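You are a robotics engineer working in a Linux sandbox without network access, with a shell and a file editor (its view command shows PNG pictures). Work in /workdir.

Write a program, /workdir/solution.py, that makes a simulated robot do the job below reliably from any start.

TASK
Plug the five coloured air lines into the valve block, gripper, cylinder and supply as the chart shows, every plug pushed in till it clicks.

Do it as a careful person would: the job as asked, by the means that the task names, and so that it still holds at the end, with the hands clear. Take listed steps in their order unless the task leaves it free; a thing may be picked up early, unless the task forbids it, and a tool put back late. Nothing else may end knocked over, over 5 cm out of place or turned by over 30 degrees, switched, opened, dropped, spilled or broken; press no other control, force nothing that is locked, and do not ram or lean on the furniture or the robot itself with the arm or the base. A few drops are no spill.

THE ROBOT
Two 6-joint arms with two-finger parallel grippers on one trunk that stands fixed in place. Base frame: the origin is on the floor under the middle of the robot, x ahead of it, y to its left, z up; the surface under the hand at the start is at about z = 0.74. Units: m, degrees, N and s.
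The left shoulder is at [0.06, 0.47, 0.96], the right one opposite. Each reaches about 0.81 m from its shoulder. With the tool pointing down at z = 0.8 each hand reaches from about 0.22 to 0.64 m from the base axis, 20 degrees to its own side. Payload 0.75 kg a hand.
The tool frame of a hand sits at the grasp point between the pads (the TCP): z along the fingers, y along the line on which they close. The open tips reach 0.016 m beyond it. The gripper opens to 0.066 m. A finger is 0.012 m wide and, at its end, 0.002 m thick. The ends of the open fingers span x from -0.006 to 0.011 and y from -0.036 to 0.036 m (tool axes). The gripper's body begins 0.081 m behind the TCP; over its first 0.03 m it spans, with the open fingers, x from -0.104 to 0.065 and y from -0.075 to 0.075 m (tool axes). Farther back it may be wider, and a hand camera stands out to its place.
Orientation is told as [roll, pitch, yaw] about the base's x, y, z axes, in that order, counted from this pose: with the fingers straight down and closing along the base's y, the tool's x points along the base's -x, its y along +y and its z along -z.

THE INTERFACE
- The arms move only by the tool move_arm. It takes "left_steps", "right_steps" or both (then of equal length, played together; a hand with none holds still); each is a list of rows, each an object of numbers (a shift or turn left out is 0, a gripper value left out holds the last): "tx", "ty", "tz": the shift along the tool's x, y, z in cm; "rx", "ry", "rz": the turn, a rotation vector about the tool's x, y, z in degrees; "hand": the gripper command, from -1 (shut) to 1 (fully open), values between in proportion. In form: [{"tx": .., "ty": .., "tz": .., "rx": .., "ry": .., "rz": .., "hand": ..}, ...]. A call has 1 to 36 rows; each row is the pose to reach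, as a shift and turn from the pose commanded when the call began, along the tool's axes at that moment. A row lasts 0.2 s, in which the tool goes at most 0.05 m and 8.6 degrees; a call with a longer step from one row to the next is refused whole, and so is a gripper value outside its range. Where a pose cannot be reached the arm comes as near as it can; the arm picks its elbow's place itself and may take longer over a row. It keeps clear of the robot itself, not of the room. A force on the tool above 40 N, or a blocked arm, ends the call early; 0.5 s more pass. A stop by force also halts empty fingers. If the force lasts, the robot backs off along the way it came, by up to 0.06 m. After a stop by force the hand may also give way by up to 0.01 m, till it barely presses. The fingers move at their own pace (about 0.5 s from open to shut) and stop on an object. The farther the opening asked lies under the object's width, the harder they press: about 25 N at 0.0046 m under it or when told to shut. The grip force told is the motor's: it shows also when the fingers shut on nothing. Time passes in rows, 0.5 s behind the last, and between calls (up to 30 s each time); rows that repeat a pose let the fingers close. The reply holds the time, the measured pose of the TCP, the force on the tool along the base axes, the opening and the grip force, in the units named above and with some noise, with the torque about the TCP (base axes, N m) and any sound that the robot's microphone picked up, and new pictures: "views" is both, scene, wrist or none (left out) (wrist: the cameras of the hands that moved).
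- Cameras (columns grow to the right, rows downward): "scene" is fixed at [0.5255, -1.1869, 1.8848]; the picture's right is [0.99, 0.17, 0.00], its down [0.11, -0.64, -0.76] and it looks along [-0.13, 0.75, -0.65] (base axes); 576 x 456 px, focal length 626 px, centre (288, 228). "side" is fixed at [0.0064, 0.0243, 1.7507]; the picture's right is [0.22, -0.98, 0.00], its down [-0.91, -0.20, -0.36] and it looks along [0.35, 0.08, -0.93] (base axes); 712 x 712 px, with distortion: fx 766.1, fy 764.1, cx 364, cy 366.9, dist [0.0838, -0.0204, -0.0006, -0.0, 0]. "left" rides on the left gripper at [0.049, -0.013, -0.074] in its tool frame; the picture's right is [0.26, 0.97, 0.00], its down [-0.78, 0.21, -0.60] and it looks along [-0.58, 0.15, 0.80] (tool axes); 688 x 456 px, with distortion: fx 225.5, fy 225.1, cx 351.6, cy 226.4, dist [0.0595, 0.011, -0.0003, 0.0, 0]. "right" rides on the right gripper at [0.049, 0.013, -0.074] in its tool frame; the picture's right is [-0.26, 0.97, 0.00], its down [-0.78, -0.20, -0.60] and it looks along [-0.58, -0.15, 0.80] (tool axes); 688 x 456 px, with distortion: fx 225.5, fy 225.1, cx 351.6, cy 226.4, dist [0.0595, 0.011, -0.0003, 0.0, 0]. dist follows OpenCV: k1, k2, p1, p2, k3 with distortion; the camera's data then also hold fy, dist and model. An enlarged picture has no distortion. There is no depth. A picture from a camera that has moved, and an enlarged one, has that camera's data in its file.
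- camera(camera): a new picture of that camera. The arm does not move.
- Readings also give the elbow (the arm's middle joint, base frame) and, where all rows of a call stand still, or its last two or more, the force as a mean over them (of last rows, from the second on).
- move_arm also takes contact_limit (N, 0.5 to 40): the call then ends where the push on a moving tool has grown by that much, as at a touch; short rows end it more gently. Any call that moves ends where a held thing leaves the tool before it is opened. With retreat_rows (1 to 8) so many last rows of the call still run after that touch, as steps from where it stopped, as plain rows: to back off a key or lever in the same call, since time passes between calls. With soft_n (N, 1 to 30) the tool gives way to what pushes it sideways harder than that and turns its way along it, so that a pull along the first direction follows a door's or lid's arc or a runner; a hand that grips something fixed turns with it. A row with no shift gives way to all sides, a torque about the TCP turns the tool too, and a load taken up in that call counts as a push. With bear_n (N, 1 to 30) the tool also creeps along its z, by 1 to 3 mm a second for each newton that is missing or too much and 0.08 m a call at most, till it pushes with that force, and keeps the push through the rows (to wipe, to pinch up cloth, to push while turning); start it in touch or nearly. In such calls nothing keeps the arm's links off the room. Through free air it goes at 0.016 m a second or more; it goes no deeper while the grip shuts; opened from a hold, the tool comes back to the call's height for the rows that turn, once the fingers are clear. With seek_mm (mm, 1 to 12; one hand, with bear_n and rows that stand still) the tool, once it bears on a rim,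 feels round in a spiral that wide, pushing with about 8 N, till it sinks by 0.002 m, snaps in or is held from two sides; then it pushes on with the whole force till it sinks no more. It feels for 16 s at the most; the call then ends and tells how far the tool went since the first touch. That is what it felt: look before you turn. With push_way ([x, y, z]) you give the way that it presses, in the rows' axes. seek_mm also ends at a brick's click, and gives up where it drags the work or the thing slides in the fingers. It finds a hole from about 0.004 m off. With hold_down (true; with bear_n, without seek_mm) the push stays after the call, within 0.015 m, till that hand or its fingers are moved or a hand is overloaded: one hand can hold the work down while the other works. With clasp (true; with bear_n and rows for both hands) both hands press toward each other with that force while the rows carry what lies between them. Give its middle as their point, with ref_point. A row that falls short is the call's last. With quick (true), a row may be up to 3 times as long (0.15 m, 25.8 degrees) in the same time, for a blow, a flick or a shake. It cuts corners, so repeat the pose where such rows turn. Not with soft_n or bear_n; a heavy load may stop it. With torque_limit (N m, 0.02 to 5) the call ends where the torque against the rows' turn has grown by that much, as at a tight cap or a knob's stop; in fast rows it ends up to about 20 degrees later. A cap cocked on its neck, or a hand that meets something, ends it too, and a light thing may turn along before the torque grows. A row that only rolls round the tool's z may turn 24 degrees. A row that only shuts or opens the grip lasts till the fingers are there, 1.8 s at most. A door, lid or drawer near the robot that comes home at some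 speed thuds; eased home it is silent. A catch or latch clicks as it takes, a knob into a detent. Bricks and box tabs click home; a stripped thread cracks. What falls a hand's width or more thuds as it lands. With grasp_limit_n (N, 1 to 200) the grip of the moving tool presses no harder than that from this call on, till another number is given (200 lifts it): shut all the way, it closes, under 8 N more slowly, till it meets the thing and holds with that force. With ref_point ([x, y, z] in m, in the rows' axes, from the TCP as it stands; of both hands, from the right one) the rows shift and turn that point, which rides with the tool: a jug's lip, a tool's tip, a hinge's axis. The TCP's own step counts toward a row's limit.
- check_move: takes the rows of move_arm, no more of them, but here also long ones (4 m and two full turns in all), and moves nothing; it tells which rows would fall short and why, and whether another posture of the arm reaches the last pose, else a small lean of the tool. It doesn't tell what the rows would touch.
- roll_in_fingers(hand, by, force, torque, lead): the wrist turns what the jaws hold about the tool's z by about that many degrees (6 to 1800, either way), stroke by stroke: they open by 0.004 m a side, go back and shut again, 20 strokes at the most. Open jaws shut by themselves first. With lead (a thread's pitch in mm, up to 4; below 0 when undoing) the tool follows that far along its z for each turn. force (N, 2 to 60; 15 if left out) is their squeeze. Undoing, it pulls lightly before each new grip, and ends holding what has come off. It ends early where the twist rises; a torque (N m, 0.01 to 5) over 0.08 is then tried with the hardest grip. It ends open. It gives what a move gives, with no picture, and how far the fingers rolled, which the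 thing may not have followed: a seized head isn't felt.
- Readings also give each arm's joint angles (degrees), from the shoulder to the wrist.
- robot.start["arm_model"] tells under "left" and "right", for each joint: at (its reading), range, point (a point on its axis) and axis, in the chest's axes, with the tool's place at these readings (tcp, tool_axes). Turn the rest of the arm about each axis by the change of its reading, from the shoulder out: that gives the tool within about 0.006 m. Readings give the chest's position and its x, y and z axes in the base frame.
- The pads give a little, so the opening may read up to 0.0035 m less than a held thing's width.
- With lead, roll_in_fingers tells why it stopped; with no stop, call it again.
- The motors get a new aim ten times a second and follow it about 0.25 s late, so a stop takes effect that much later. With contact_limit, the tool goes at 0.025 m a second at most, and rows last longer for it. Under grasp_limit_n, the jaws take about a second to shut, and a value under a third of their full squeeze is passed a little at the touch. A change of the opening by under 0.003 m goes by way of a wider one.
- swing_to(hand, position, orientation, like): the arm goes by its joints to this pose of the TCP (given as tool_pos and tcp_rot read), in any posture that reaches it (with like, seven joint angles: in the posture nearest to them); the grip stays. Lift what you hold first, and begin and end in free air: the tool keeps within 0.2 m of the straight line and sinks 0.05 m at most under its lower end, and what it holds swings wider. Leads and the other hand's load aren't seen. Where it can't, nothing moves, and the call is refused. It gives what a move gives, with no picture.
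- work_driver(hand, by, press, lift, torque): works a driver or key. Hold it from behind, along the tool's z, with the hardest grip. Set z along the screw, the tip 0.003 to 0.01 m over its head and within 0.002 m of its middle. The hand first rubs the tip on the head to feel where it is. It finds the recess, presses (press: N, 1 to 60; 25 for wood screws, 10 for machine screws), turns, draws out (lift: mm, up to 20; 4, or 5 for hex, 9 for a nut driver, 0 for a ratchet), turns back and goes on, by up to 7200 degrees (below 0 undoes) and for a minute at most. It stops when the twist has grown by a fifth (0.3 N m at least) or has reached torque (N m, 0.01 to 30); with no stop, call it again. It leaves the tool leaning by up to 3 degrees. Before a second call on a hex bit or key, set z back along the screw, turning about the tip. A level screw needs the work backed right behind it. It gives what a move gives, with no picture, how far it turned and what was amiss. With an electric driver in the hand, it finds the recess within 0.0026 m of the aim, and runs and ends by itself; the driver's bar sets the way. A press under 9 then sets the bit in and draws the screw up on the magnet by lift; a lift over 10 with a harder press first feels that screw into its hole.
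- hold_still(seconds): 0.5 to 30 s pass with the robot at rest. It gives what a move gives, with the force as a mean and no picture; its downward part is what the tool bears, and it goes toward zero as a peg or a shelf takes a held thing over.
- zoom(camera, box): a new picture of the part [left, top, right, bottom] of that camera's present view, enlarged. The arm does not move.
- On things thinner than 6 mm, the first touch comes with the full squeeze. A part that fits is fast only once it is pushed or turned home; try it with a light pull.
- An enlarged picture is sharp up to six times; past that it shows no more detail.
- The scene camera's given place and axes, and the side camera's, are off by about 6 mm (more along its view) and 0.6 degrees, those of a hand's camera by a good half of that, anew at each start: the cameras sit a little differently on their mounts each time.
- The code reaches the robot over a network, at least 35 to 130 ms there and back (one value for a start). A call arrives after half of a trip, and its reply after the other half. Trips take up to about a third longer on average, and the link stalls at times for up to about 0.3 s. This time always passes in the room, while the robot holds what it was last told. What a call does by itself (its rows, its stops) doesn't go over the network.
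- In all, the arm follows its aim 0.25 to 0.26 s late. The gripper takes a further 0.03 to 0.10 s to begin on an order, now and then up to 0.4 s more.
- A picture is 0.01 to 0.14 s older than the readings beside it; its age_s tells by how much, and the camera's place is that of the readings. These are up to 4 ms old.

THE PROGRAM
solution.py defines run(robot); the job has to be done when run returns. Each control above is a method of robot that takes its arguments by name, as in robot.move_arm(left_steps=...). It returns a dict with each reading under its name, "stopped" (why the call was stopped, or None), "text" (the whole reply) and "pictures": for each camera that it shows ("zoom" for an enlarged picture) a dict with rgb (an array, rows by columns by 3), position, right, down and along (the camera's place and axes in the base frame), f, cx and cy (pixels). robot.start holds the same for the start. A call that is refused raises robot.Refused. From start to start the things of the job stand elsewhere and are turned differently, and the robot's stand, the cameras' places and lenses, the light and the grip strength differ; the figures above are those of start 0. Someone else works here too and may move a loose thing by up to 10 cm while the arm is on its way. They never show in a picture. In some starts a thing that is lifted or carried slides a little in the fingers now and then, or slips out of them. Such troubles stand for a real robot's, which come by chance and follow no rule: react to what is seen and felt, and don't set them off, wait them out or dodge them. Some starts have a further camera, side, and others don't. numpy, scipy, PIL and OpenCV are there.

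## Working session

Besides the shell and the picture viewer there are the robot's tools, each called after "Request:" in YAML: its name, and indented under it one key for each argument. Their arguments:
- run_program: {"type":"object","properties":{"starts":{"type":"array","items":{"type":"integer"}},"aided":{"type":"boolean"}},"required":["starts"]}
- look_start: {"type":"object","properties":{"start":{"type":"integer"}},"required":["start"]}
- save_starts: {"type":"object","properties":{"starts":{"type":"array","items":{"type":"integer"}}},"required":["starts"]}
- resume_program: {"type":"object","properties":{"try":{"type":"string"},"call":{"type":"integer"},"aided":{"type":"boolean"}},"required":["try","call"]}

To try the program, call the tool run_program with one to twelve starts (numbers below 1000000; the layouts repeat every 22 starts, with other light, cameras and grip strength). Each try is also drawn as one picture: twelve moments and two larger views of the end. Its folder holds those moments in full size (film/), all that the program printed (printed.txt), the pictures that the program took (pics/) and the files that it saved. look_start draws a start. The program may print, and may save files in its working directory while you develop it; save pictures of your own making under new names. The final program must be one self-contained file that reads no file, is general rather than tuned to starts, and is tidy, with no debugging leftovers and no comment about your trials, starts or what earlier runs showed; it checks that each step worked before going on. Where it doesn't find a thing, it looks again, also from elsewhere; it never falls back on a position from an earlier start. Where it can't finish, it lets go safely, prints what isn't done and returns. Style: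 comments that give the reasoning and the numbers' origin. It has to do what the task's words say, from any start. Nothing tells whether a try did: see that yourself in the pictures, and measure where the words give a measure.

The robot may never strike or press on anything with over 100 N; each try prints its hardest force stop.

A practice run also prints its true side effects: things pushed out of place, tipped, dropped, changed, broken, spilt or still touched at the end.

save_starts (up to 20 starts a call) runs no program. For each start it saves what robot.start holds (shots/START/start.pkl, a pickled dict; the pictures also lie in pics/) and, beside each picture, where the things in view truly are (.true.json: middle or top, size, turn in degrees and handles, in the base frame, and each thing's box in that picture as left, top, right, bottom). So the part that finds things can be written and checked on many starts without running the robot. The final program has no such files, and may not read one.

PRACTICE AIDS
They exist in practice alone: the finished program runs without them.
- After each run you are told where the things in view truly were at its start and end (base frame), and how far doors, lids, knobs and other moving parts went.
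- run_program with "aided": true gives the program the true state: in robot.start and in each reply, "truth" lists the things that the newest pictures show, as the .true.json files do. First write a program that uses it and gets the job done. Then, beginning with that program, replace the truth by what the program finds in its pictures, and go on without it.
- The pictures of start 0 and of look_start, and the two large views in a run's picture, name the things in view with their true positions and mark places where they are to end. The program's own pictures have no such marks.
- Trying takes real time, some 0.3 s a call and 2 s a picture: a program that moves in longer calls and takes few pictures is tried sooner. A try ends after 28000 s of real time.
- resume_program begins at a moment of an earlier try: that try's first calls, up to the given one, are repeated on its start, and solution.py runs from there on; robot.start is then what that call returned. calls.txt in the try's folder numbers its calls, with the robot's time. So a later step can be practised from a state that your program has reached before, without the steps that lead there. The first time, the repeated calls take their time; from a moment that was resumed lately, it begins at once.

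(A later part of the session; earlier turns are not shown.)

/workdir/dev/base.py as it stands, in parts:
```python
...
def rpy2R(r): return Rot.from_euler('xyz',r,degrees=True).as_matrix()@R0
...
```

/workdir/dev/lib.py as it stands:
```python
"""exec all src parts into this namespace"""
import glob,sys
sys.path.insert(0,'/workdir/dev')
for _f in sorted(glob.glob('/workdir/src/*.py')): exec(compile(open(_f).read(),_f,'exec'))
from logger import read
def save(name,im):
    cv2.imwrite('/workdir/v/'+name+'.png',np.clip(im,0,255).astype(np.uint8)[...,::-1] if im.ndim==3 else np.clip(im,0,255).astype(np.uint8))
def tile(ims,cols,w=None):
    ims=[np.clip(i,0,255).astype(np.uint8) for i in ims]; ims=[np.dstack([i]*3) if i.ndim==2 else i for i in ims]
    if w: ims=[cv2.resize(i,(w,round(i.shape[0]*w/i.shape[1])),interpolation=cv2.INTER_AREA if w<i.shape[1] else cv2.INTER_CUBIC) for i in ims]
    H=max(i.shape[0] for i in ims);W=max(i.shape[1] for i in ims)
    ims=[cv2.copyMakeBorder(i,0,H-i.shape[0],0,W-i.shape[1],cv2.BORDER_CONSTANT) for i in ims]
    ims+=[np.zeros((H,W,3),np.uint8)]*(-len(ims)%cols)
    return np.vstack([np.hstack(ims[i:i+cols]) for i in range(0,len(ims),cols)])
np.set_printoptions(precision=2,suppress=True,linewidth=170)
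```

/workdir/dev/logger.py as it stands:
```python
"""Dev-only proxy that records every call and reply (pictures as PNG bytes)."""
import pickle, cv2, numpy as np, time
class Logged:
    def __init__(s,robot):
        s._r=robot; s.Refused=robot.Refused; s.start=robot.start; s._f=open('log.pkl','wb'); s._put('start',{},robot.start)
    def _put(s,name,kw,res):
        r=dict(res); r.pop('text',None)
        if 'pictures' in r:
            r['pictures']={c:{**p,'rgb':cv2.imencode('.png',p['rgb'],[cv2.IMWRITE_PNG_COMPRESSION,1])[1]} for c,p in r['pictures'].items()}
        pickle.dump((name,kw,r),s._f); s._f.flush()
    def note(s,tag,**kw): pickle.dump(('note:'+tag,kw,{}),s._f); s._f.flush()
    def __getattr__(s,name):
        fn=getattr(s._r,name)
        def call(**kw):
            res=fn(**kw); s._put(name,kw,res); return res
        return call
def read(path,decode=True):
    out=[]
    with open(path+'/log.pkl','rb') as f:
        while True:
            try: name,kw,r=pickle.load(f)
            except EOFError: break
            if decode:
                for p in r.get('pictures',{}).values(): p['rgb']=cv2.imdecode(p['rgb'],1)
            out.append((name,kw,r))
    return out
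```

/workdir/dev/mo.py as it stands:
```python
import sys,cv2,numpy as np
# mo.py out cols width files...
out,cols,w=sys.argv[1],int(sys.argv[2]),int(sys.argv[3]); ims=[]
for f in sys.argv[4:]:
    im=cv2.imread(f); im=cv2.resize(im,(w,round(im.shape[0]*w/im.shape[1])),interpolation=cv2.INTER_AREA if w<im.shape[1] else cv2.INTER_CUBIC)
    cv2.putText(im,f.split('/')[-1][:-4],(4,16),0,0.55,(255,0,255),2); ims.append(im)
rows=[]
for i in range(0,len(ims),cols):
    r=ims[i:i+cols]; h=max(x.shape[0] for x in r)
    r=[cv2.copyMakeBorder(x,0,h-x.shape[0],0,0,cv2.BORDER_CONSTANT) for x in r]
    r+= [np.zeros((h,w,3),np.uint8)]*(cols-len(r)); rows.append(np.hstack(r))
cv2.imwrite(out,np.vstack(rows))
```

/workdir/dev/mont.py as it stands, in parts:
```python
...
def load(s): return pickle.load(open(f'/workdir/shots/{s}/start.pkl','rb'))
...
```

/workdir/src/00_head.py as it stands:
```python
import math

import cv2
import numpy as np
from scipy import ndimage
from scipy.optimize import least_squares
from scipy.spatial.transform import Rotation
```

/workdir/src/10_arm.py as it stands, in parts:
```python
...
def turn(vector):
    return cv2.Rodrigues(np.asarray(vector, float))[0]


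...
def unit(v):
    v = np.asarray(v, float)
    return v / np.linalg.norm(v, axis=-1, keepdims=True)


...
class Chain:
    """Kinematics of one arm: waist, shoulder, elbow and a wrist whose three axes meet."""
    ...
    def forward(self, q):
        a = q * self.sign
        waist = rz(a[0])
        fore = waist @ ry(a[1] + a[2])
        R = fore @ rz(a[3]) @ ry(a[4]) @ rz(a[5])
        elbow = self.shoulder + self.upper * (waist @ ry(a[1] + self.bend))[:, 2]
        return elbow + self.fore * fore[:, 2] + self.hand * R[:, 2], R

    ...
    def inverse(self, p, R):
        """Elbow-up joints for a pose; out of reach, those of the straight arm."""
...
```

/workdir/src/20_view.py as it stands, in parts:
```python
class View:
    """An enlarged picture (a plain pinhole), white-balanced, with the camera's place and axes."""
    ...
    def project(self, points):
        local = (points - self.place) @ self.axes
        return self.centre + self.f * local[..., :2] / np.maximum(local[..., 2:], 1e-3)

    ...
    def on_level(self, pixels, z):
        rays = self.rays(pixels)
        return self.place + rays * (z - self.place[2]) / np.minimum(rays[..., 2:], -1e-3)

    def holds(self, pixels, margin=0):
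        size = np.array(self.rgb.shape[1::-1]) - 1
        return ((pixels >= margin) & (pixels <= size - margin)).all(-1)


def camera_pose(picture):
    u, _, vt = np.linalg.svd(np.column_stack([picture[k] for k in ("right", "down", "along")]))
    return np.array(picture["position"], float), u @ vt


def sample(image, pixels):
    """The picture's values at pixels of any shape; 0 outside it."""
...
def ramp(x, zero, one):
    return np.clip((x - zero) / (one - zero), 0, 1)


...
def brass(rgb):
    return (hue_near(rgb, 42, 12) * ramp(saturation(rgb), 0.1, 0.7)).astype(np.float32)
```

View /workdir/v/a.png

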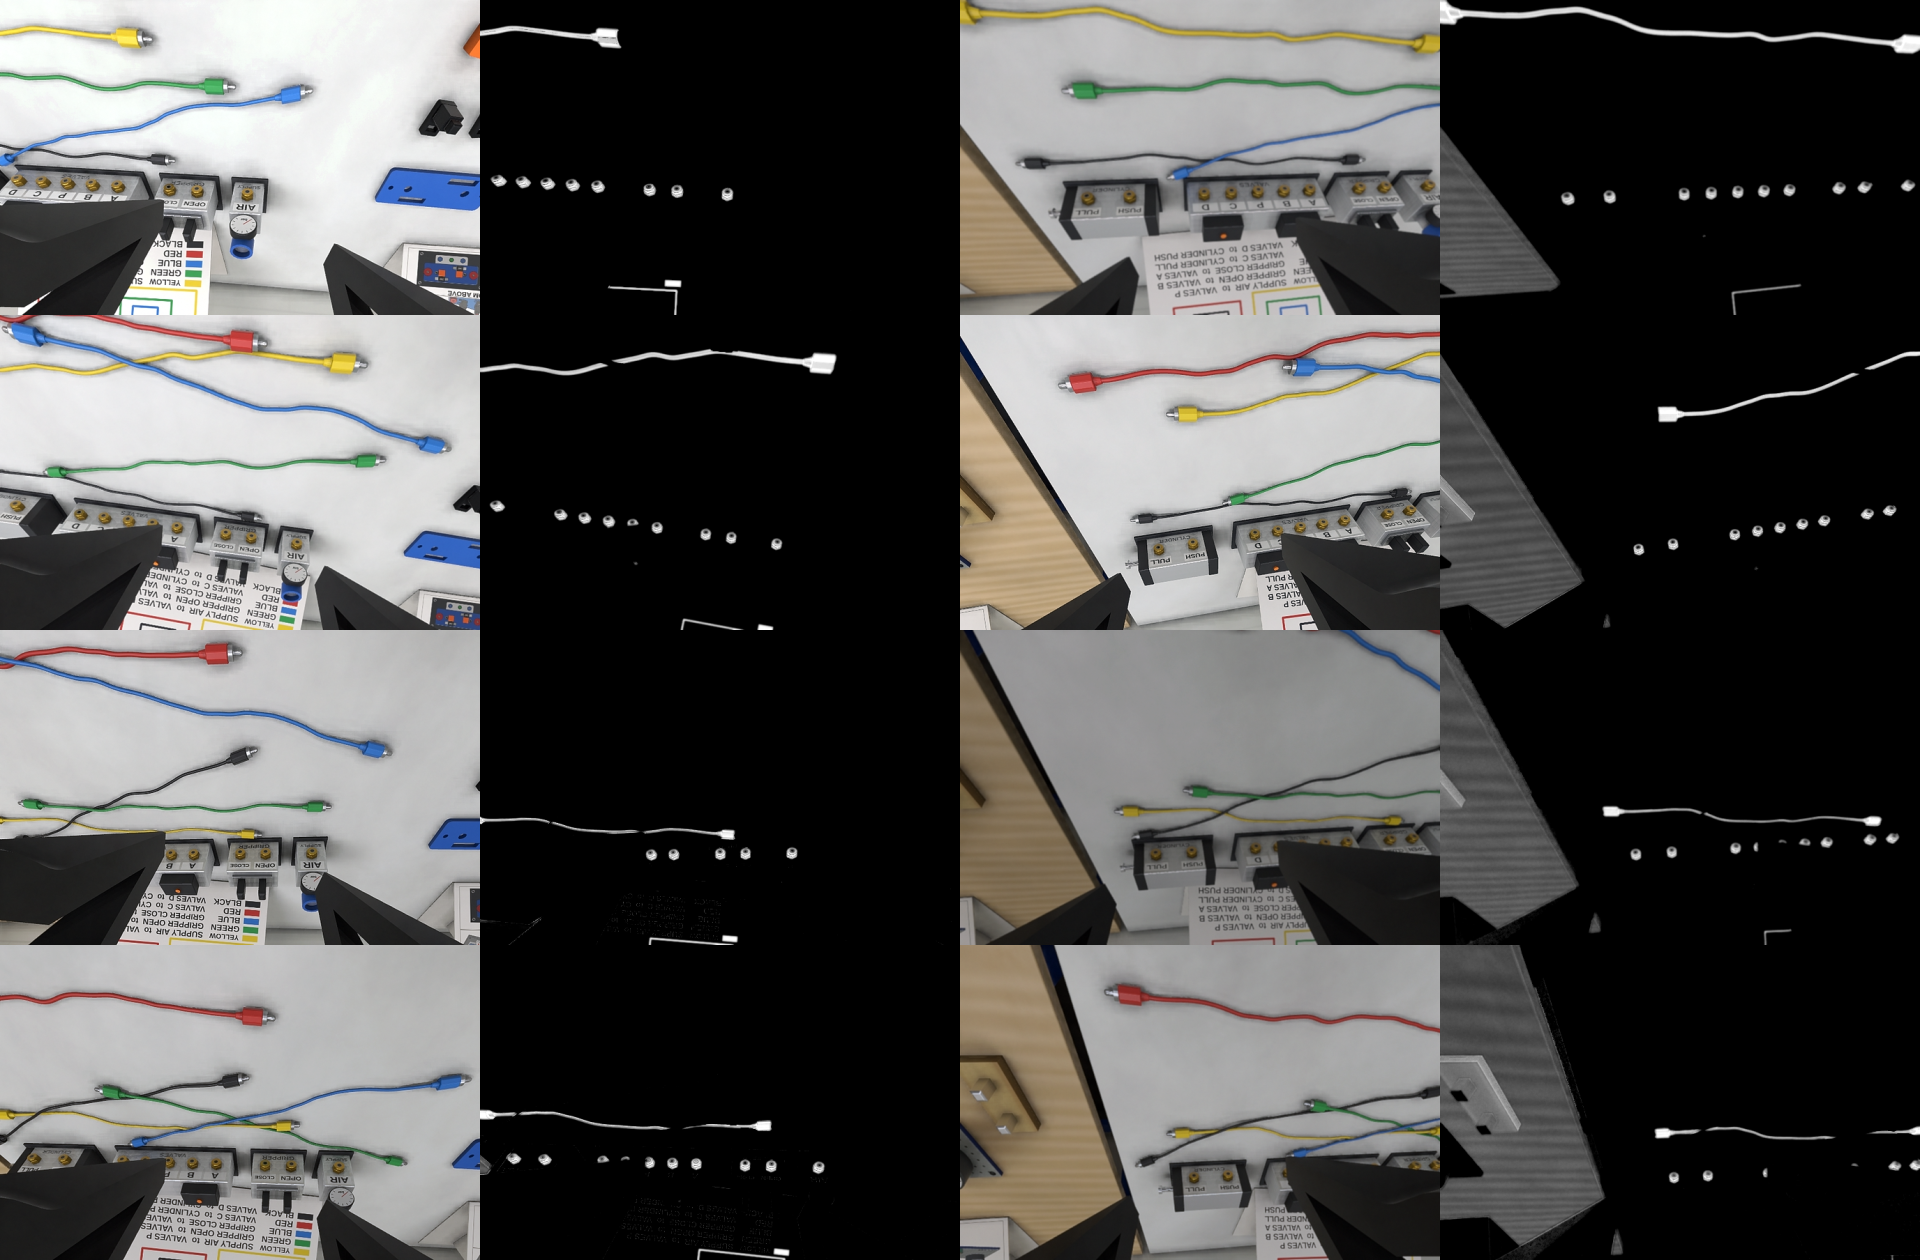

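```bash
cd /workdir && cat > src/05_job.py <<'E'

# The ports in the order in which they stand, and in which the chart draws them, from left to
# right, each with its distance (m) along the row from the first; measured on the units.
PORTS = {"AIR": 0.0, "OPEN": 0.0786, "CLOSE": 0.1226, "A": 0.2076, "B": 0.2496, "P": 0.2916,
         "C": 0.3336, "D": 0.3756, "PUSH": 0.4866, "PULL": 0.5466}
ALONG = np.array(list(PORTS.values()))
# The chart's five lines.
LINES = {"yellow": ("AIR", "P"), "green": ("OPEN", "B"), "blue": ("CLOSE", "A"),
         "red": ("C", "PULL"), "black": ("D", "PUSH")}
TABLE = 0.740
PORT_Z = TABLE + 0.040
LYING_Z = TABLE + 0.007     # a plug is 14 mm across its flats
E
cat > src/30_ports.py <<'E'

def bore_near(view, image, guess, reach, seen=None):
    """The bore nearest to a point: its pixel and how plain it is (0 to 1).

    The picture is laid onto the plane of the mouth, where a port is a brass ring (radius 3.5 to
    8.3 mm) round a hole. Parts that the fingers or the plug hide (seen is 0) don't count."""
    step = 0.00025
    half = int((reach + 0.008) / step)
    dy, dz = np.meshgrid(*[np.arange(-half, half + 1) * step] * 2)
    pixels = view.project(guess + np.stack([0 * dy, dy, dz], -1))
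    weight = view.holds(pixels).astype(np.float32) * (1 if seen is None else sample(seen, pixels))
    patch = sample(image, pixels) * weight
    radius = np.hypot(*np.meshgrid(*[np.arange(-32, 33) * step] * 2))

    def mean(kernel, doubt):
        kernel = (kernel / kernel.sum()).astype(np.float32)
        share = cv2.matchTemplate(weight, kernel, cv2.TM_CCORR)
        return (cv2.matchTemplate(patch, kernel, cv2.TM_CCORR) + 0.1 * doubt * (1 - share)) / (0.9 * share + 0.1)

    hole = ramp(radius, 0.0037, 0.0031)
    score = mean((1 - hole) * ramp(radius, 0.0075, 0.005), 0.0) - mean(hole, 1.0)
    row, column = np.unravel_index(score.argmax(), score.shape)
    shift = (np.array([0, column, row]) - [0, half - 32, half - 32]) * step
    return view.project(guess + shift), float(score.max())


def find_bores(view):
    """The pixels of all bores that are in plain view."""
    image = brass(view.rgb)
    count, _, stats, middles = cv2.connectedComponentsWithStats((image > 0.55).astype(np.uint8))
    found = []
    for blob in range(1, count):
        guess = view.on_level(middles[blob], PORT_Z)
        ray = guess - view.place
        slant = (unit(ray) @ view.axes[:, 2]) ** 3
        area = stats[blob, cv2.CC_STAT_AREA] * slant * (np.linalg.norm(ray) / view.f) ** 2
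        # A whole port shows some 280 square mm; seen from over 68 degrees off, its bore is lost.
        if 190e-6 < area < 420e-6 and unit(ray)[0] > 0.37:
            pixel, plain = bore_near(view, image, guess, 0.007)
            if plain > 0.22:
                found.append(pixel)
    return np.array(found).reshape(-1, 2)


def name_bores(points):
    """Tell the ports apart by their spacing: {index of the port: index of the point}.

    A camera that is tilted 6 degrees from its reading stretches the row by up to 15 % and
    unevenly, so each pair of points is tried as each pair of ports, with several such warps."""
    best, best_score = {}, 0
    order = np.argsort(-points[:, 1])
    for i, j in itertools.combinations(order, 2):
        span = points[j] - points[i]
        length = np.linalg.norm(span)
        if abs(span[0]) > 0.3 * length:
            continue
        for a, b in itertools.combinations(range(len(ALONG)), 2):
            if not 0.85 < length / (ALONG[b] - ALONG[a]) < 1.15:
                continue
            for warp in (-0.3, -0.15, 0, 0.15, 0.3):
                along = (ALONG - ALONG[a]) / (1 + warp * (ALONG - ALONG[a]))
                places = points[i] + np.outer(along / along[b], span)
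                apart = np.linalg.norm(places[:, None] - points, axis=2)
                score = ramp(apart.min(1), 0.007, 0.0).sum()
                if score > best_score:
                    best_score = score
                    best = {k: int(apart[k].argmin()) for k in range(len(ALONG)) if apart[k].min() < 0.005}
    return best
E
sed -i 's/^import math/import itertools\nimport math/' src/00_head.py
cat > dev/p2.py <<'E'
from lib import *
import pickle
from base import rpy2R
ims=[];OUT={}
for s in (1,8,10,13,16,19):
    L=read(f'/workdir/runs/009_start{s}'); st=L[0][2]; Z=[r['pictures']['zoom'] for n,kw,r in L if n=='zoom']
    for h,o in(('left',0),('right',9)):
        obs=[]
        for i in (1,0,2,3,4,5,6,7):
            v=View(Z[o+i]); B=find_bores(v); obs.append((v.place,v.axes,v.f,v.centre,B))
            if i==1: print(s,h,name_bores(v.on_level(B,PORT_Z)))
            if s==13 and i in(1,3,4,5,6,7):
                im=v.rgb.copy()
                for b in B: cv2.circle(im,tuple(np.round(b*16).astype(int)),24,(255,0,255),-1,16,4)
                ims.append(im)
        print('   ',[len(x[4]) for x in obs])
        p,R=np.array(st[h+'_tool_pos']),rpy2R(st[h+'_tcp_rot']); cp,cR=camera_pose(st['pictures'][h])
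        OUT[s,h]=dict(obs=obs,chain=(st['arm_model'][h],st['chest position']),mount=(R.T@(cp-p),R.T@cR))
pickle.dump(OUT,open('/tmp/ba.pkl','wb'))
save('a',tile(ims,3,640))
E
cd dev && time python p2.py
```

```text
1 left {}
    [0, 0, 3, 0, 5, 0, 2, 2]
1 right {}
    [0, 0, 5, 0, 6, 0, 2, 2]
8 left {}
    [1, 0, 4, 4, 5, 3, 3, 3]
8 right {8: 0, 9: 1}
    [2, 0, 5, 2, 4, 2, 4, 6]
10 left {0: 7, 1: 6, 2: 5, 3: 4, 4: 3, 5: 2, 6: 1, 7: 0}
    [8, 0, 6, 1, 5, 0, 4, 6]
10 right {0: 0, 2: 1}
    [2, 0, 3, 0, 6, 0, 4, 5]
13 left {1: 0, 2: 1}
    [2, 0, 5, 3, 7, 2, 3, 0]
13 right {}
    [1, 0, 3, 0, 3, 2, 3, 1]
16 left {}
    [0, 0, 6, 2, 7, 1, 3, 0]
16 right {}
    [0, 0, 0, 0, 0, 0, 0, 0]
19 left {}
    [1, 0, 6, 5, 8, 3, 7, 0]
19 right {}
    [1, 0, 2, 3, 8, 1, 4, 6]
real	0m11.172s
user	0m10.950s
sys	0m0.342s
```

View /workdir/v/a.png

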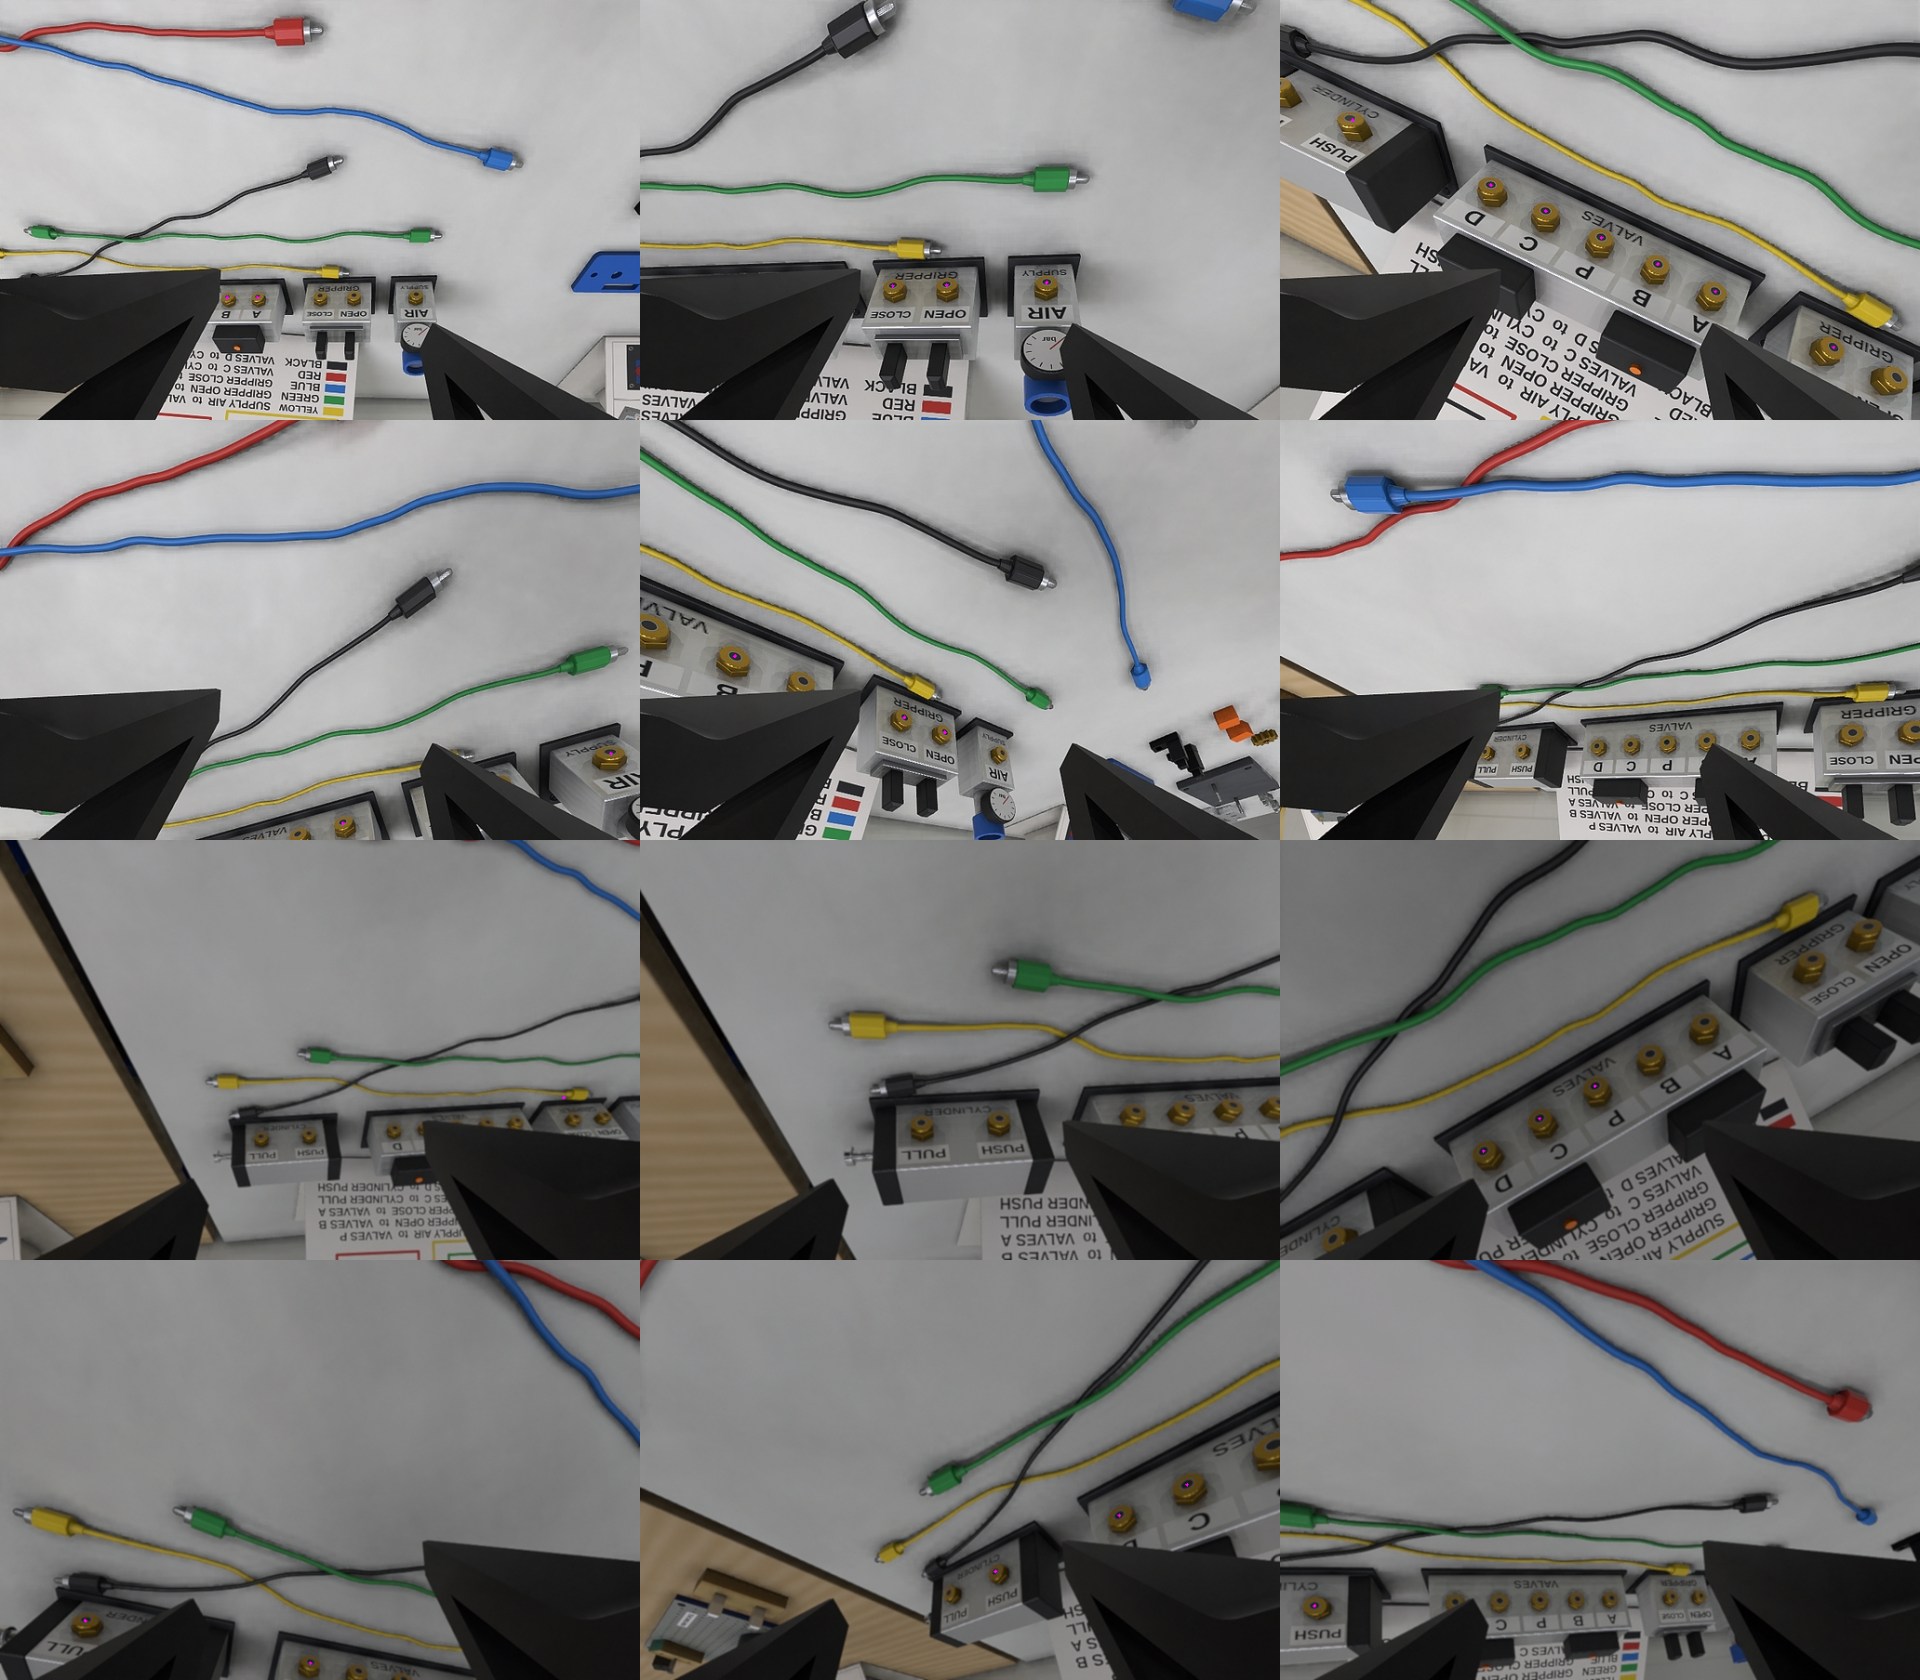

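```bash
cd /workdir && cat > src/30_ports.py <<'E'

G = [0.0083, 0.0098, 0.004, 0.009, 0.0035, 0.0007]
def circle(radius, count):
    angle = 2 * math.pi * np.arange(count) / count
    return radius * np.column_stack([np.sin(angle), np.cos(angle)])


def port_near(view, image, guess, reach, seen=None):
    """The port nearest to a point: the pixel of its bore and how well it fits (0 to 1).

    The picture is laid onto the plane of the mouth and compared with the port's outline from
    that side. Parts that the fingers or the plug hide (seen is 0) don't count."""
    step, size = 0.00025, 84
    ray = guess - view.place
    drift = -ray[1:] / ray[0]    # how a point behind the mouth shifts in the mouth's plane
    corners = np.vstack([circle(r, n) + drift * depth for r, n, depth in ((G[0]-G[5], 24, 0), (G[0], 24, G[5]), (G[1], 6, G[2]), (G[1], 6, G[3]))])
    middle = np.round((corners.min(0) + corners.max(0)) / 2 / step) * step
    shape = np.zeros((2 * size + 1, 2 * size + 1), np.uint8)
    dots = lambda points: np.round(((points - middle) / step + size) * 16).astype(np.int32)
    cv2.fillConvexPoly(shape, cv2.convexHull(dots(corners)), 255, cv2.LINE_AA, 4)
    cv2.fillConvexPoly(shape, dots(circle(G[4], 24)), 0, cv2.LINE_AA, 4)
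    blur = 0.9 * np.linalg.norm(ray) / view.f / step
    shape = cv2.GaussianBlur(shape.astype(np.float32) / 255, (0, 0), blur, sigmaY=blur / unit(ray)[0])
    window = cv2.dilate((shape > 0.3).astype(np.uint8), np.ones((5, 5)), iterations=7).astype(np.float32)

    half = size + int(reach / step)
    dy, dz = np.meshgrid(*[np.arange(-half, half + 1) * step] * 2)
    pixels = view.project(guess + np.stack([0 * dy, dy + middle[0], dz + middle[1]], -1))
    weight = view.holds(pixels).astype(np.float32) * (1 if seen is None else sample(seen, pixels))
    patch = sample(image, pixels)
    total = lambda a, b: cv2.matchTemplate(a * weight, b * window, cv2.TM_CCORR)
    n = total(1, 1) + 1
    a, b = total(patch, 1) / n, total(1, shape) / n
    spread = (total(patch ** 2, 1) / n - a * a + 0.003) * (total(1, shape ** 2) / n - b * b + 0.003)
    score = (total(patch, shape) / n - a * b) / np.sqrt(spread)
    score *= ramp(total(1, shape) / shape.sum(), 0.1, 0.4 if seen is not None else 1.0)
    row, column = np.unravel_index(score.argmax(), score.shape)
    shift = (np.array([0, column, row]) - [0, half - size, half - size]) * step
    return view.project(guess + shift), float(score.max())


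def find_bores(view, least=0.9):
    """The pixels of the bores of all ports that are in plain view."""
    image = brass(view.rgb)
    count, _, stats, middles = cv2.connectedComponentsWithStats((image > 0.5).astype(np.uint8))
    found = []
    for blob in range(1, count):
        guess = view.on_level(middles[blob], PORT_Z)
        ray = guess - view.place
        slant = (unit(ray) @ view.axes[:, 2]) ** 3
        area = stats[blob, cv2.CC_STAT_AREA] * slant * (np.linalg.norm(ray) / view.f) ** 2
        # A whole port shows some 280 square mm; seen from over 68 degrees off, its bore is lost.
        if 150e-6 < area < 450e-6 and unit(ray)[0] > 0.37:
            pixel, fit = port_near(view, image, guess - [0.005, 0, 0], 0.004)
            if fit > least:
                found.append((*pixel,fit,area*1e6))
    return np.array(found).reshape(-1, 4)


def name_bores(points):
    """Tell the ports apart by their spacing: {index of the port: index of the point}.

    A camera that is tilted 6 degrees from its reading stretches the row by up to 15 % and
    unevenly, so each pair of points is tried as each pair of ports, with several such warps."""
    best, best_score = {}, 0
    order = np.argsort(-points[:, 1])
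    for i, j in itertools.combinations(order, 2):
        span = points[j] - points[i]
        length = np.linalg.norm(span)
        if abs(span[0]) > 0.3 * length:
            continue
        for a, b in itertools.combinations(range(len(ALONG)), 2):
            if not 0.85 < length / (ALONG[b] - ALONG[a]) < 1.15:
                continue
            for warp in (-0.3, -0.15, 0, 0.15, 0.3):
                along = (ALONG - ALONG[a]) / (1 + warp * (ALONG - ALONG[a]))
                places = points[i] + np.outer(along / along[b], span)
                apart = np.linalg.norm(places[:, None] - points, axis=2)
                score = ramp(apart.min(1), 0.007, 0.0).sum()
                if score > best_score:
                    best_score = score
                    best = {k: int(apart[k].argmin()) for k in range(len(ALONG)) if apart[k].min() < 0.005}
    return best
E
cat > dev/p2.py <<'E'
from lib import *
import pickle
from base import rpy2R
ims=[];OUT={}
for s in (1,8,10,13,16,19):
    L=read(f'/workdir/runs/009_start{s}'); st=L[0][2]; Z=[r['pictures']['zoom'] for n,kw,r in L if n=='zoom']
    for h,o in(('left',0),('right',9)):
        obs=[]
        for i in (1,0,2,3,4,5,6,7):
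            v=View(Z[o+i]); B=find_bores(v,0.5); obs.append((v.place,v.axes,v.f,v.centre,B,o+i))
            if i in(1,4): print(s,h,len(name_bores(v.on_level(B[:,:2],PORT_Z))),B[:,2],B[:,3].astype(int))
        p,R=np.array(st[h+'_tool_pos']),rpy2R(st[h+'_tcp_rot']); cp,cR=camera_pose(st['pictures'][h])
        OUT[s,h]=dict(obs=obs,chain=(st['arm_model'][h],st['chest position']),mount=(R.T@(cp-p),R.T@cR))
pickle.dump(OUT,open('/tmp/ba.pkl','wb'))
E
cd dev && time python p2.py
```

```text
1 left 8 [0.91 0.92 0.92 0.93 0.93 0.92 0.93 0.94] [176 176 179 186 193 189 200 199]
1 left 6 [0.9  0.91 0.9  0.9  0.92 0.91] [198 211 217 215 218 216]
1 right 9 [0.91 0.9  0.9  0.88 0.9  0.91 0.91 0.91 0.91] [161 158 163 156 159 161 155 165 167]
1 right 7 [0.9  0.91 0.91 0.92 0.92 0.9  0.91 0.83] [181 201 209 207 210 211 217 352]
8 left 8 [0.91 0.91 0.93 0.93 0.93 0.94 0.95 0.95] [173 173 185 185 189 193 197 202]
8 left 6 [0.91 0.91 0.92 0.93 0.95 0.95] [193 211 218 223 226 232]
8 right 9 [0.88 0.89 0.9  0.91 0.92 0.92 0.93 0.96 0.95] [154 161 172 176 189 184 195 205 207]
8 right 7 [0.82 0.83 0.86 0.89 0.7  0.92 0.94 0.94] [162 174 196 203 289 211 220 229]
10 left 10 [0.91 0.93 0.94 0.95 0.95 0.95 0.95 0.95 0.95 0.95] [193 204 216 217 228 216 228 215 217 229]
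10 left 6 [0.92 0.93 0.93 0.95 0.93 0.92] [220 241 237 235 235 237]
10 right 7 [0.92 0.92 0.92 0.93 0.93 0.93 0.94] [185 192 195 197 207 205 199]
10 right 6 [0.89 0.9  0.9  0.91 0.93 0.91] [203 212 222 219 220 228]
13 left 5 [0.95 0.93 0.94 0.95 0.95] [208 195 205 200 213]
13 left 8 [0.94 0.93 0.93 0.92 0.93 0.91 0.89 0.87] [223 226 227 216 213 204 206 191]
13 right 6 [0.91 0.92 0.92 0.92 0.94 0.94] [158 167 162 170 174 185]
13 right 7 [0.91 0.91 0.91 0.91 0.92 0.93 0.92] [181 193 197 200 202 200 204]
16 left 6 [0.93 0.93 0.93 0.95 0.94 0.92] [182 178 173 185 186 175]
16 left 8 [0.94 0.94 0.93 0.93 0.95 0.93 0.93 0.92] [208 212 216 209 210 210 212 211]
16 right 8 [0.89 0.89 0.9  0.88 0.89 0.89 0.89 0.88] [158 161 159 150 164 158 162 171]
16 right 8 [0.89 0.88 0.86 0.86 0.86 0.86 0.86 0.85] [177 183 186 188 186 186 182 189]
19 left 8 [0.56 0.9  0.93 0.82 0.94 0.89 0.95 0.94 0.93] [295 192 195 187 193 242 207 205 200]
19 left 8 [0.93 0.94 0.94 0.92 0.94 0.93 0.93 0.89] [220 225 226 224 222 216 223 221]
19 right 4 [0.9  0.77 0.93 0.94] [169 164 194 189]
19 right 8 [0.92 0.94 0.93 0.93 0.93 0.92 0.93 0.93] [205 216 219 218 219 219 214 212]
real	0m17.220s
user	0m17.027s
sys	0m0.213s
```

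```bash
cd /workdir && cat > dev/ba1.py <<'E'
from lib import *
import pickle,sys
D=pickle.load(open('/tmp/ba.pkl','rb'))
def row(x,al=ALONG): return np.column_stack([x[0]+al*math.sin(x[2]),x[1]-al*math.cos(x[2]),0*al+PORT_Z])
def torques(c,q):
    p,R=c.forward(q); w=p-c.hand*R[:,2]; a=q*c.sign; out=rz(a[0])[:,0]; side=rz(a[0])[:,1]
    fore=rz(a[0])@ry(a[1]+a[2]); elbow=w-c.fore*fore[:,2]; com=w+0.09*R[:,2]; g=np.array([0,0,-1.])
    ax4=fore@rz(a[3])[:,1]
    return np.array([(w-c.shoulder)@out,(w-elbow)@out,np.cross(R[:,2],g)@fore[:,2],np.cross(R[:,2],g)@ax4])
def cam(c,mount,q,x,model):
    dq=x[3:9]*c.sign if 'j' in model else np.zeros(6)
    if 's' in model:
        t=torques(c,q); dq=dq+np.array([0,x[21]*t[0],x[22]*t[1],x[23]*t[2],x[24]*t[3],0])*c.sign
    p,R=c.forward(q+dq)
    if 'r' in model: R=R@turn(x[12:15])
    if 'w' in model: R=turn(x[15:18])@R
    p=p+R@x[9:12]
    if 'z' in model: p=p+[0,0,x[18]]
    return p+R@mount[0],R@mount[1]
SIG=np.array([1,1,0.05]+[0.05]*6+[0.005]*3+[0.05]*3+[0.05]*3+[0.01,1,1]+[0.04,0.04,0.02,0.02])
def solve(c,mount,M,model,x):
    def res(x):
        out=[]; P=row(x)
        for q,f,ce,idx,uv,_ in M:
            p,R=cam(c,mount,q,x,model); l=(P[idx]-p)@R; d=(uv-ce)/f
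            out.append(((l[:,:2]/l[:,2:]-d)*l[:,2:]*(l[:,2:]/np.linalg.norm(l,axis=1)[:,None])).ravel()*1000)
        return np.concatenate(out+[(x/SIG)[2:]*0.4])
    r=least_squares(res,x,x_scale=SIG,loss='soft_l1'); return r.x,res(r.x)[:-len(x)+2]
ALL={}
for (s,h),d in D.items():
    c=Chain(d['chain'][0],np.array(d['chain'][1])); mount=d['mount']; x=np.zeros(25); M=[]
    O=sorted(d['obs'],key=lambda o:-len(o[4]))
    for p,R,f,ce,B,zi in O:
        B=B[B[:,2]>0.85]
        if len(B)==0: continue
        Rt=R@mount[1].T; q=c.inverse(p-Rt@mount[0],Rt)
        v=View.__new__(View); v.f,v.centre=f,ce; v.place,v.axes=cam(c,mount,q,x,'jr'); P=v.on_level(B[:,:2],PORT_Z)
        if not M:
            nm=name_bores(P); k=list(nm); x[0]=P[nm[k[0]],0]; x[1]=P[nm[k[0]],1]+ALONG[k[0]]
        else:
            ap=np.linalg.norm(row(x)[:,None]-P,axis=2); nm={k:ap[k].argmin() for k in range(10) if ap[k].min()<0.018}
        if nm: M.append((q,f,ce,list(nm),B[list(nm.values()),:2],zi)); x,r=solve(c,mount,M,'jr',x)
    o=f'{s} {h} n={sum(len(m[3]) for m in M)}'
    for model in ('r','w','rw','j','jr','jrz','js','jrs','jrwsz'):
        y,r=solve(c,mount,M,model,x*np.r_[np.ones(3),np.zeros(22)]); o+=f' {model}:{r.std():.2f}'
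        if model=='jrs': k=y
    print(o); print('     row',k[:2].round(4),np.degrees(k[2]).round(2),'j',np.degrees(k[3:9]),'t',k[9:12]*1e3,'r',np.degrees(k[12:15]),'s',np.degrees(k[21:]))
    ALL[s,h]=(M,k)
pickle.dump(ALL,open('/tmp/ba2.pkl','wb'))
E
cd dev && time python ba1.py
```

```text
1 left n=36 r:1.99 w:2.51 rw:0.95 j:0.24 jr:0.22 jrz:0.21 js:0.22 jrs:0.17 jrwsz:0.15
     row [0.51 0.19] 0.26 j [-0.26  0.8  -0.73  1.2   0.33 -0.67] t [-2.98  0.9   1.35] r [ 0.23 -0.02 -0.67] s [-0.99 -1.19  0.17  0.07]
1 right n=54 r:3.92 w:4.61 rw:3.09 j:0.25 jr:0.21 jrz:0.21 js:0.22 jrs:0.20 jrwsz:0.18
     row [0.51 0.19] -0.22 j [ 0.22 -0.08  0.37 -1.5  -2.14  0.18] t [ 2.41 -2.05  1.51] r [-0.11 -0.15  0.18] s [ 0.12 -0.32  0.15  0.  ]
8 left n=34 r:1.18 w:3.98 rw:0.80 j:0.33 jr:0.32 jrz:0.32 js:0.27 jrs:0.23 jrwsz:0.16
     row [0.55 0.29] -0.12 j [ 0.12  0.03 -0.67  0.61 -0.06 -2.56] t [ 3.37  3.48 -2.17] r [-0.26  0.28 -2.56] s [ 0.08  1.02 -1.44 -0.19]
8 right n=35 r:4.90 w:4.83 rw:3.68 j:0.23 jr:0.18 jrz:0.16 js:0.19 jrs:0.16 jrwsz:0.14
     row [0.56 0.3 ] 0.35 j [-0.35  0.14 -0.31  2.16 -2.85  1.39] t [3.72 1.71 1.53] r [-0.14 -0.37  1.39] s [-0.4   0.15  0.3   0.14]
10 left n=52 r:2.11 w:2.69 rw:0.86 j:0.42 jr:0.26 jrz:0.26 js:0.31 jrs:0.24 jrwsz:0.21
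     row [0.5  0.34] -0.23 j [ 0.23  0.25  0.01 -1.21  0.26  0.92] t [3.21 0.1  0.89] r [-0.1   0.42  0.92] s [-0.59 -1.22  0.07  0.01]
10 right n=29 r:5.23 w:6.82 rw:2.88 j:0.26 jr:0.14 jrz:0.12 js:0.18 jrs:0.10 jrwsz:0.10
     row [0.51 0.34] -0.34 j [ 0.34  0.45  0.15 -2.25 -1.86  0.97] t [ 1.48  1.09 -0.13] r [ 0.05 -0.44  0.97] s [-0.43 -0.47  0.07 -0.16]
13 left n=17 r:5.53 w:6.31 rw:2.55 j:1.55 jr:0.96 jrz:0.95 js:1.07 jrs:0.87 jrwsz:0.71
     row [0.58 0.28] -0.53 j [ 0.53  1.47 -3.98  5.05  1.52  1.31] t [23.13 -1.7  16.32] r [0.14 3.33 1.31] s [-3.39  0.93 -0.36 -0.67]
13 right n=34 r:2.77 w:3.44 rw:3.35 j:0.45 jr:0.33 jrz:0.27 js:0.29 jrs:0.21 jrwsz:0.16
     row [0.56 0.29] -0.03 j [ 0.03  0.11 -0.46 -0.28 -1.67 -0.05] t [-4.67  3.76  1.57] r [-0.4   0.3  -0.05] s [0.46 1.41 0.71 0.21]
16 left n=41 r:2.17 w:3.29 rw:1.19 j:0.41 jr:0.28 jrz:0.27 js:0.26 jrs:0.21 jrwsz:0.19
     row [0.55 0.34] -0.29 j [ 0.29  0.41 -0.53 -1.44  0.4   1.46] t [ 3.42  3.1  -0.09] r [0.06 0.41 1.46] s [-0.9  -0.75 -0.65  0.16]
16 right n=16 r:3.10 w:3.22 rw:0.22 j:0.18 jr:0.19 jrz:0.18 js:0.17 jrs:0.17 jrwsz:0.16
     row [0.57 0.33] -1.1 j [ 1.1   0.56 -1.24 -5.33 -0.37  0.74] t [1.52 4.4  0.12] r [-1.17 -0.64  0.74] s [ 0.96 -0.35  0.49 -0.49]
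19 left n=44 r:3.57 w:2.74 rw:1.91 j:0.47 jr:0.44 jrz:0.27 js:0.36 jrs:0.28 jrwsz:0.17
     row [0.55 0.35] 0.03 j [-0.03  0.47 -0.5   1.63 -0.59  0.27] t [ 2.92  0.72 -4.39] r [0.11 0.58 0.27] s [ 0.09  0.46 -1.04 -0.55]
19 right n=25 r:5.00 w:5.11 rw:1.90 j:0.21 jr:0.20 jrz:0.19 js:0.17 jrs:0.17 jrwsz:0.13
     row [0.55 0.35] 0.41 j [-0.41 -0.66  0.23  2.67  0.29 -1.31] t [ 2.8  -1.63 -2.64] r [ 0.08  0.09 -1.31] s [ 0.64 -1.14 -0.14  0.26]
real	0m33.325s
user	0m33.170s
sys	0m0.063s
```

```bash
cd /workdir && cat > /tmp/a.py <<'E'
import pickle,glob
seen=set()
for f in sorted(glob.glob('runs/00[3-8]*/log.pkl')):
    for tag,r in pickle.load(open(f,'rb')):
        if r.get('stopped') or r.get('heard'):
            print(f,tag,{k:v for k,v in r.items() if not k.startswith(('left','right','chest','pictures','truth','text'))}); print('   ',r['text'][:400].replace('\n',' | '))
for tag,r in pickle.load(open('runs/008_start0/log.pkl','rb')):
    if 'left_tool_pos' in r: print(r['time_s'],r['left_tool_pos'],r['left_tcp_rot'],r['left_ft_force'],r.get('heard',''))
E
python /tmp/a.py; cat runs/008_start0/calls.txt | sed -n 28,52p | cut -c1-200
```

```text
runs/006_start0/log.pkl grip {'stopped': 'stopped in row 1 (left hand): the force on the tool passed its limit at 40 N (the readings are from after the stop); the commanded pose is now the measured one', 'time_s': 11.0, 'stops so far': '1, the hardest at 40 N', 'stopped in row 1 (left hand)': 'the force on the tool passed its limit at 40 N (the readings are from after the stop); the commanded pose is now the measured one'}
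    time_s: 11.0 | left_tool_pos: [0.3715, 0.4336, 0.762] | left_tcp_rot: [-0.6, -28.0, 97.1] | left_ft_force: [0.7, -0.6, -4.5] | left_mean force: [-5.14, -1.59, 21.65] | left_ft_torque: [-0.15, -0.18, -0.06] | left_width: 0.0146 | left_finger_force: 2.9 | left_joint angles: [22.0, 28.1, 0.0, 121.4, -33.0, 49.5, 144.8] | left_elbow: [0.2407, 0.3965, 1.1972] | right_tool_pos: [0.25, -0.4494, 0.9993] | right_tcp_rot: [0.9, 
runs/008_start0/log.pkl rel {'stopped': None, 'time_s': 33.2, 'heard': 'snap'}
    time_s: 33.2 | left_tool_pos: [0.4889, 0.3863, 0.7931] | left_tcp_rot: [3.0, -20.3, -1.7] | left_ft_force: [-19.1, 3.8, 6.4] | left_ft_torque: [-0.08, -0.28, -0.12] | left_width: 0.0129 | left_finger_force: 25.1 | left_joint angles: [14.3, 24.2, 0.0, 115.5, -19.4, 22.2, 29.9] | left_elbow: [0.2323, 0.4253, 1.208] | right_tool_pos: [0.2492, -0.4494, 0.9992] | right_tcp_rot: [0.7, -0.2, 0.1] | right_ft_force: [2.3, -0.2,
18.4 [0.4714, 0.3943, 0.7982] [2.4, -21.6, -1.6] [-8.5, 1.4, 1.7] 
19.2 [0.4718, 0.3943, 0.7979] [2.4, -21.6, -1.4] [-9.1, 3.4, 2.5] 
20.0 [0.472, 0.3924, 0.7976] [2.3, -21.6, -1.3] [-8.0, 2.7, 2.8] 
20.8 [0.4717, 0.3902, 0.7973] [2.4, -21.6, -1.4] [-9.0, 3.6, 2.2] 
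21.6 [0.4715, 0.3885, 0.7975] [2.4, -21.5, -1.4] [-8.7, 3.2, 2.9] 
22.4 [0.4722, 0.3885, 0.7976] [2.4, -21.6, -1.4] [-8.5, 3.5, 2.9] 
23.2 [0.4722, 0.3885, 0.7959] [2.6, -21.4, -1.4] [-5.6, 2.0, 5.0] 
24.1 [0.4733, 0.3882, 0.7956] [2.6, -21.5, -1.4] [-9.0, 1.9, 4.3] 
24.9 [0.4764, 0.3872, 0.7965] [2.4, -21.7, -1.5] [-9.3, 1.5, 1.7] 
25.6 [0.4773, 0.387, 0.7962] [2.4, -21.7, -1.5] [-8.2, 1.8, 2.0] 
26.6 [0.4799, 0.3861, 0.7967] [2.4, -21.6, -1.5] [-9.2, 1.8, 1.5] 
27.4 [0.4804, 0.3861, 0.795] [2.5, -21.3, -1.6] [-11.5, 1.9, 3.1] 
28.1 [0.4805, 0.3861, 0.7943] [2.6, -21.1, -1.7] [-12.1, 2.4, 1.9] 
29.0 [0.4819, 0.386, 0.7932] [2.7, -20.9, -1.7] [-13.1, 3.2, 1.3] 
29.9 [0.4831, 0.3861, 0.7929] [2.7, -20.7, -1.6] [-16.1, 2.8, 2.1] 
30.7 [0.4842, 0.3861, 0.7933] [2.9, -20.4, -1.6] [-18.6, 3.1, 4.1] 
31.6 [0.4854, 0.3864, 0.7931] [2.9, -20.2, -1.6] [-21.3, 4.3, 6.6] 
32.4 [0.4872, 0.386, 0.793] [3.0, -20.2, -1.7] [-18.8, 3.2, 6.1] 
33.2 [0.4889, 0.3863, 0.7931] [3.0, -20.3, -1.7] [-19.1, 3.8, 6.4] snap
34.1 [0.4897, 0.3863, 0.7931] [3.0, -20.1, -1.8] [-22.6, 4.0, 7.5] 
34.9 [0.4899, 0.3864, 0.7926] [3.1, -19.8, -1.9] [-27.9, 4.6, 10.6] 
35.7 [0.4902, 0.3865, 0.7922] [3.3, -19.4, -1.9] [-30.5, 4.5, 13.0] 
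36.5 [0.491, 0.3867, 0.7914] [3.4, -19.1, -1.8] [-34.7, 5.8, 16.0] 
28 25.7 s zoom
29 26.6 s move_arm
30 27.4 s move_arm
31 28.1 s move_arm
32 28.2 s zoom
33 29.0 s move_arm
34 29.9 s move_arm
35 30.7 s move_arm
36 30.8 s zoom
37 31.6 s move_arm
38 32.4 s move_arm
39 33.2 s move_arm
40 33.3 s zoom
41 34.1 s move_arm
42 34.9 s move_arm
43 35.7 s move_arm
44 35.8 s zoom
45 36.5 s move_arm
46 36.6 s camera
47 36.7 s zoom
```

```bash
cd /workdir && python dev/mo.py v/a.png 3 640 runs/003_start0/pics/00{5,6,7,8}_zoom.png runs/003_start0/pics/020_zoom.png runs/010_start0/pics/0{05,07,12,15,16,18,20}_zoom.png
```

```text
(no output)
```

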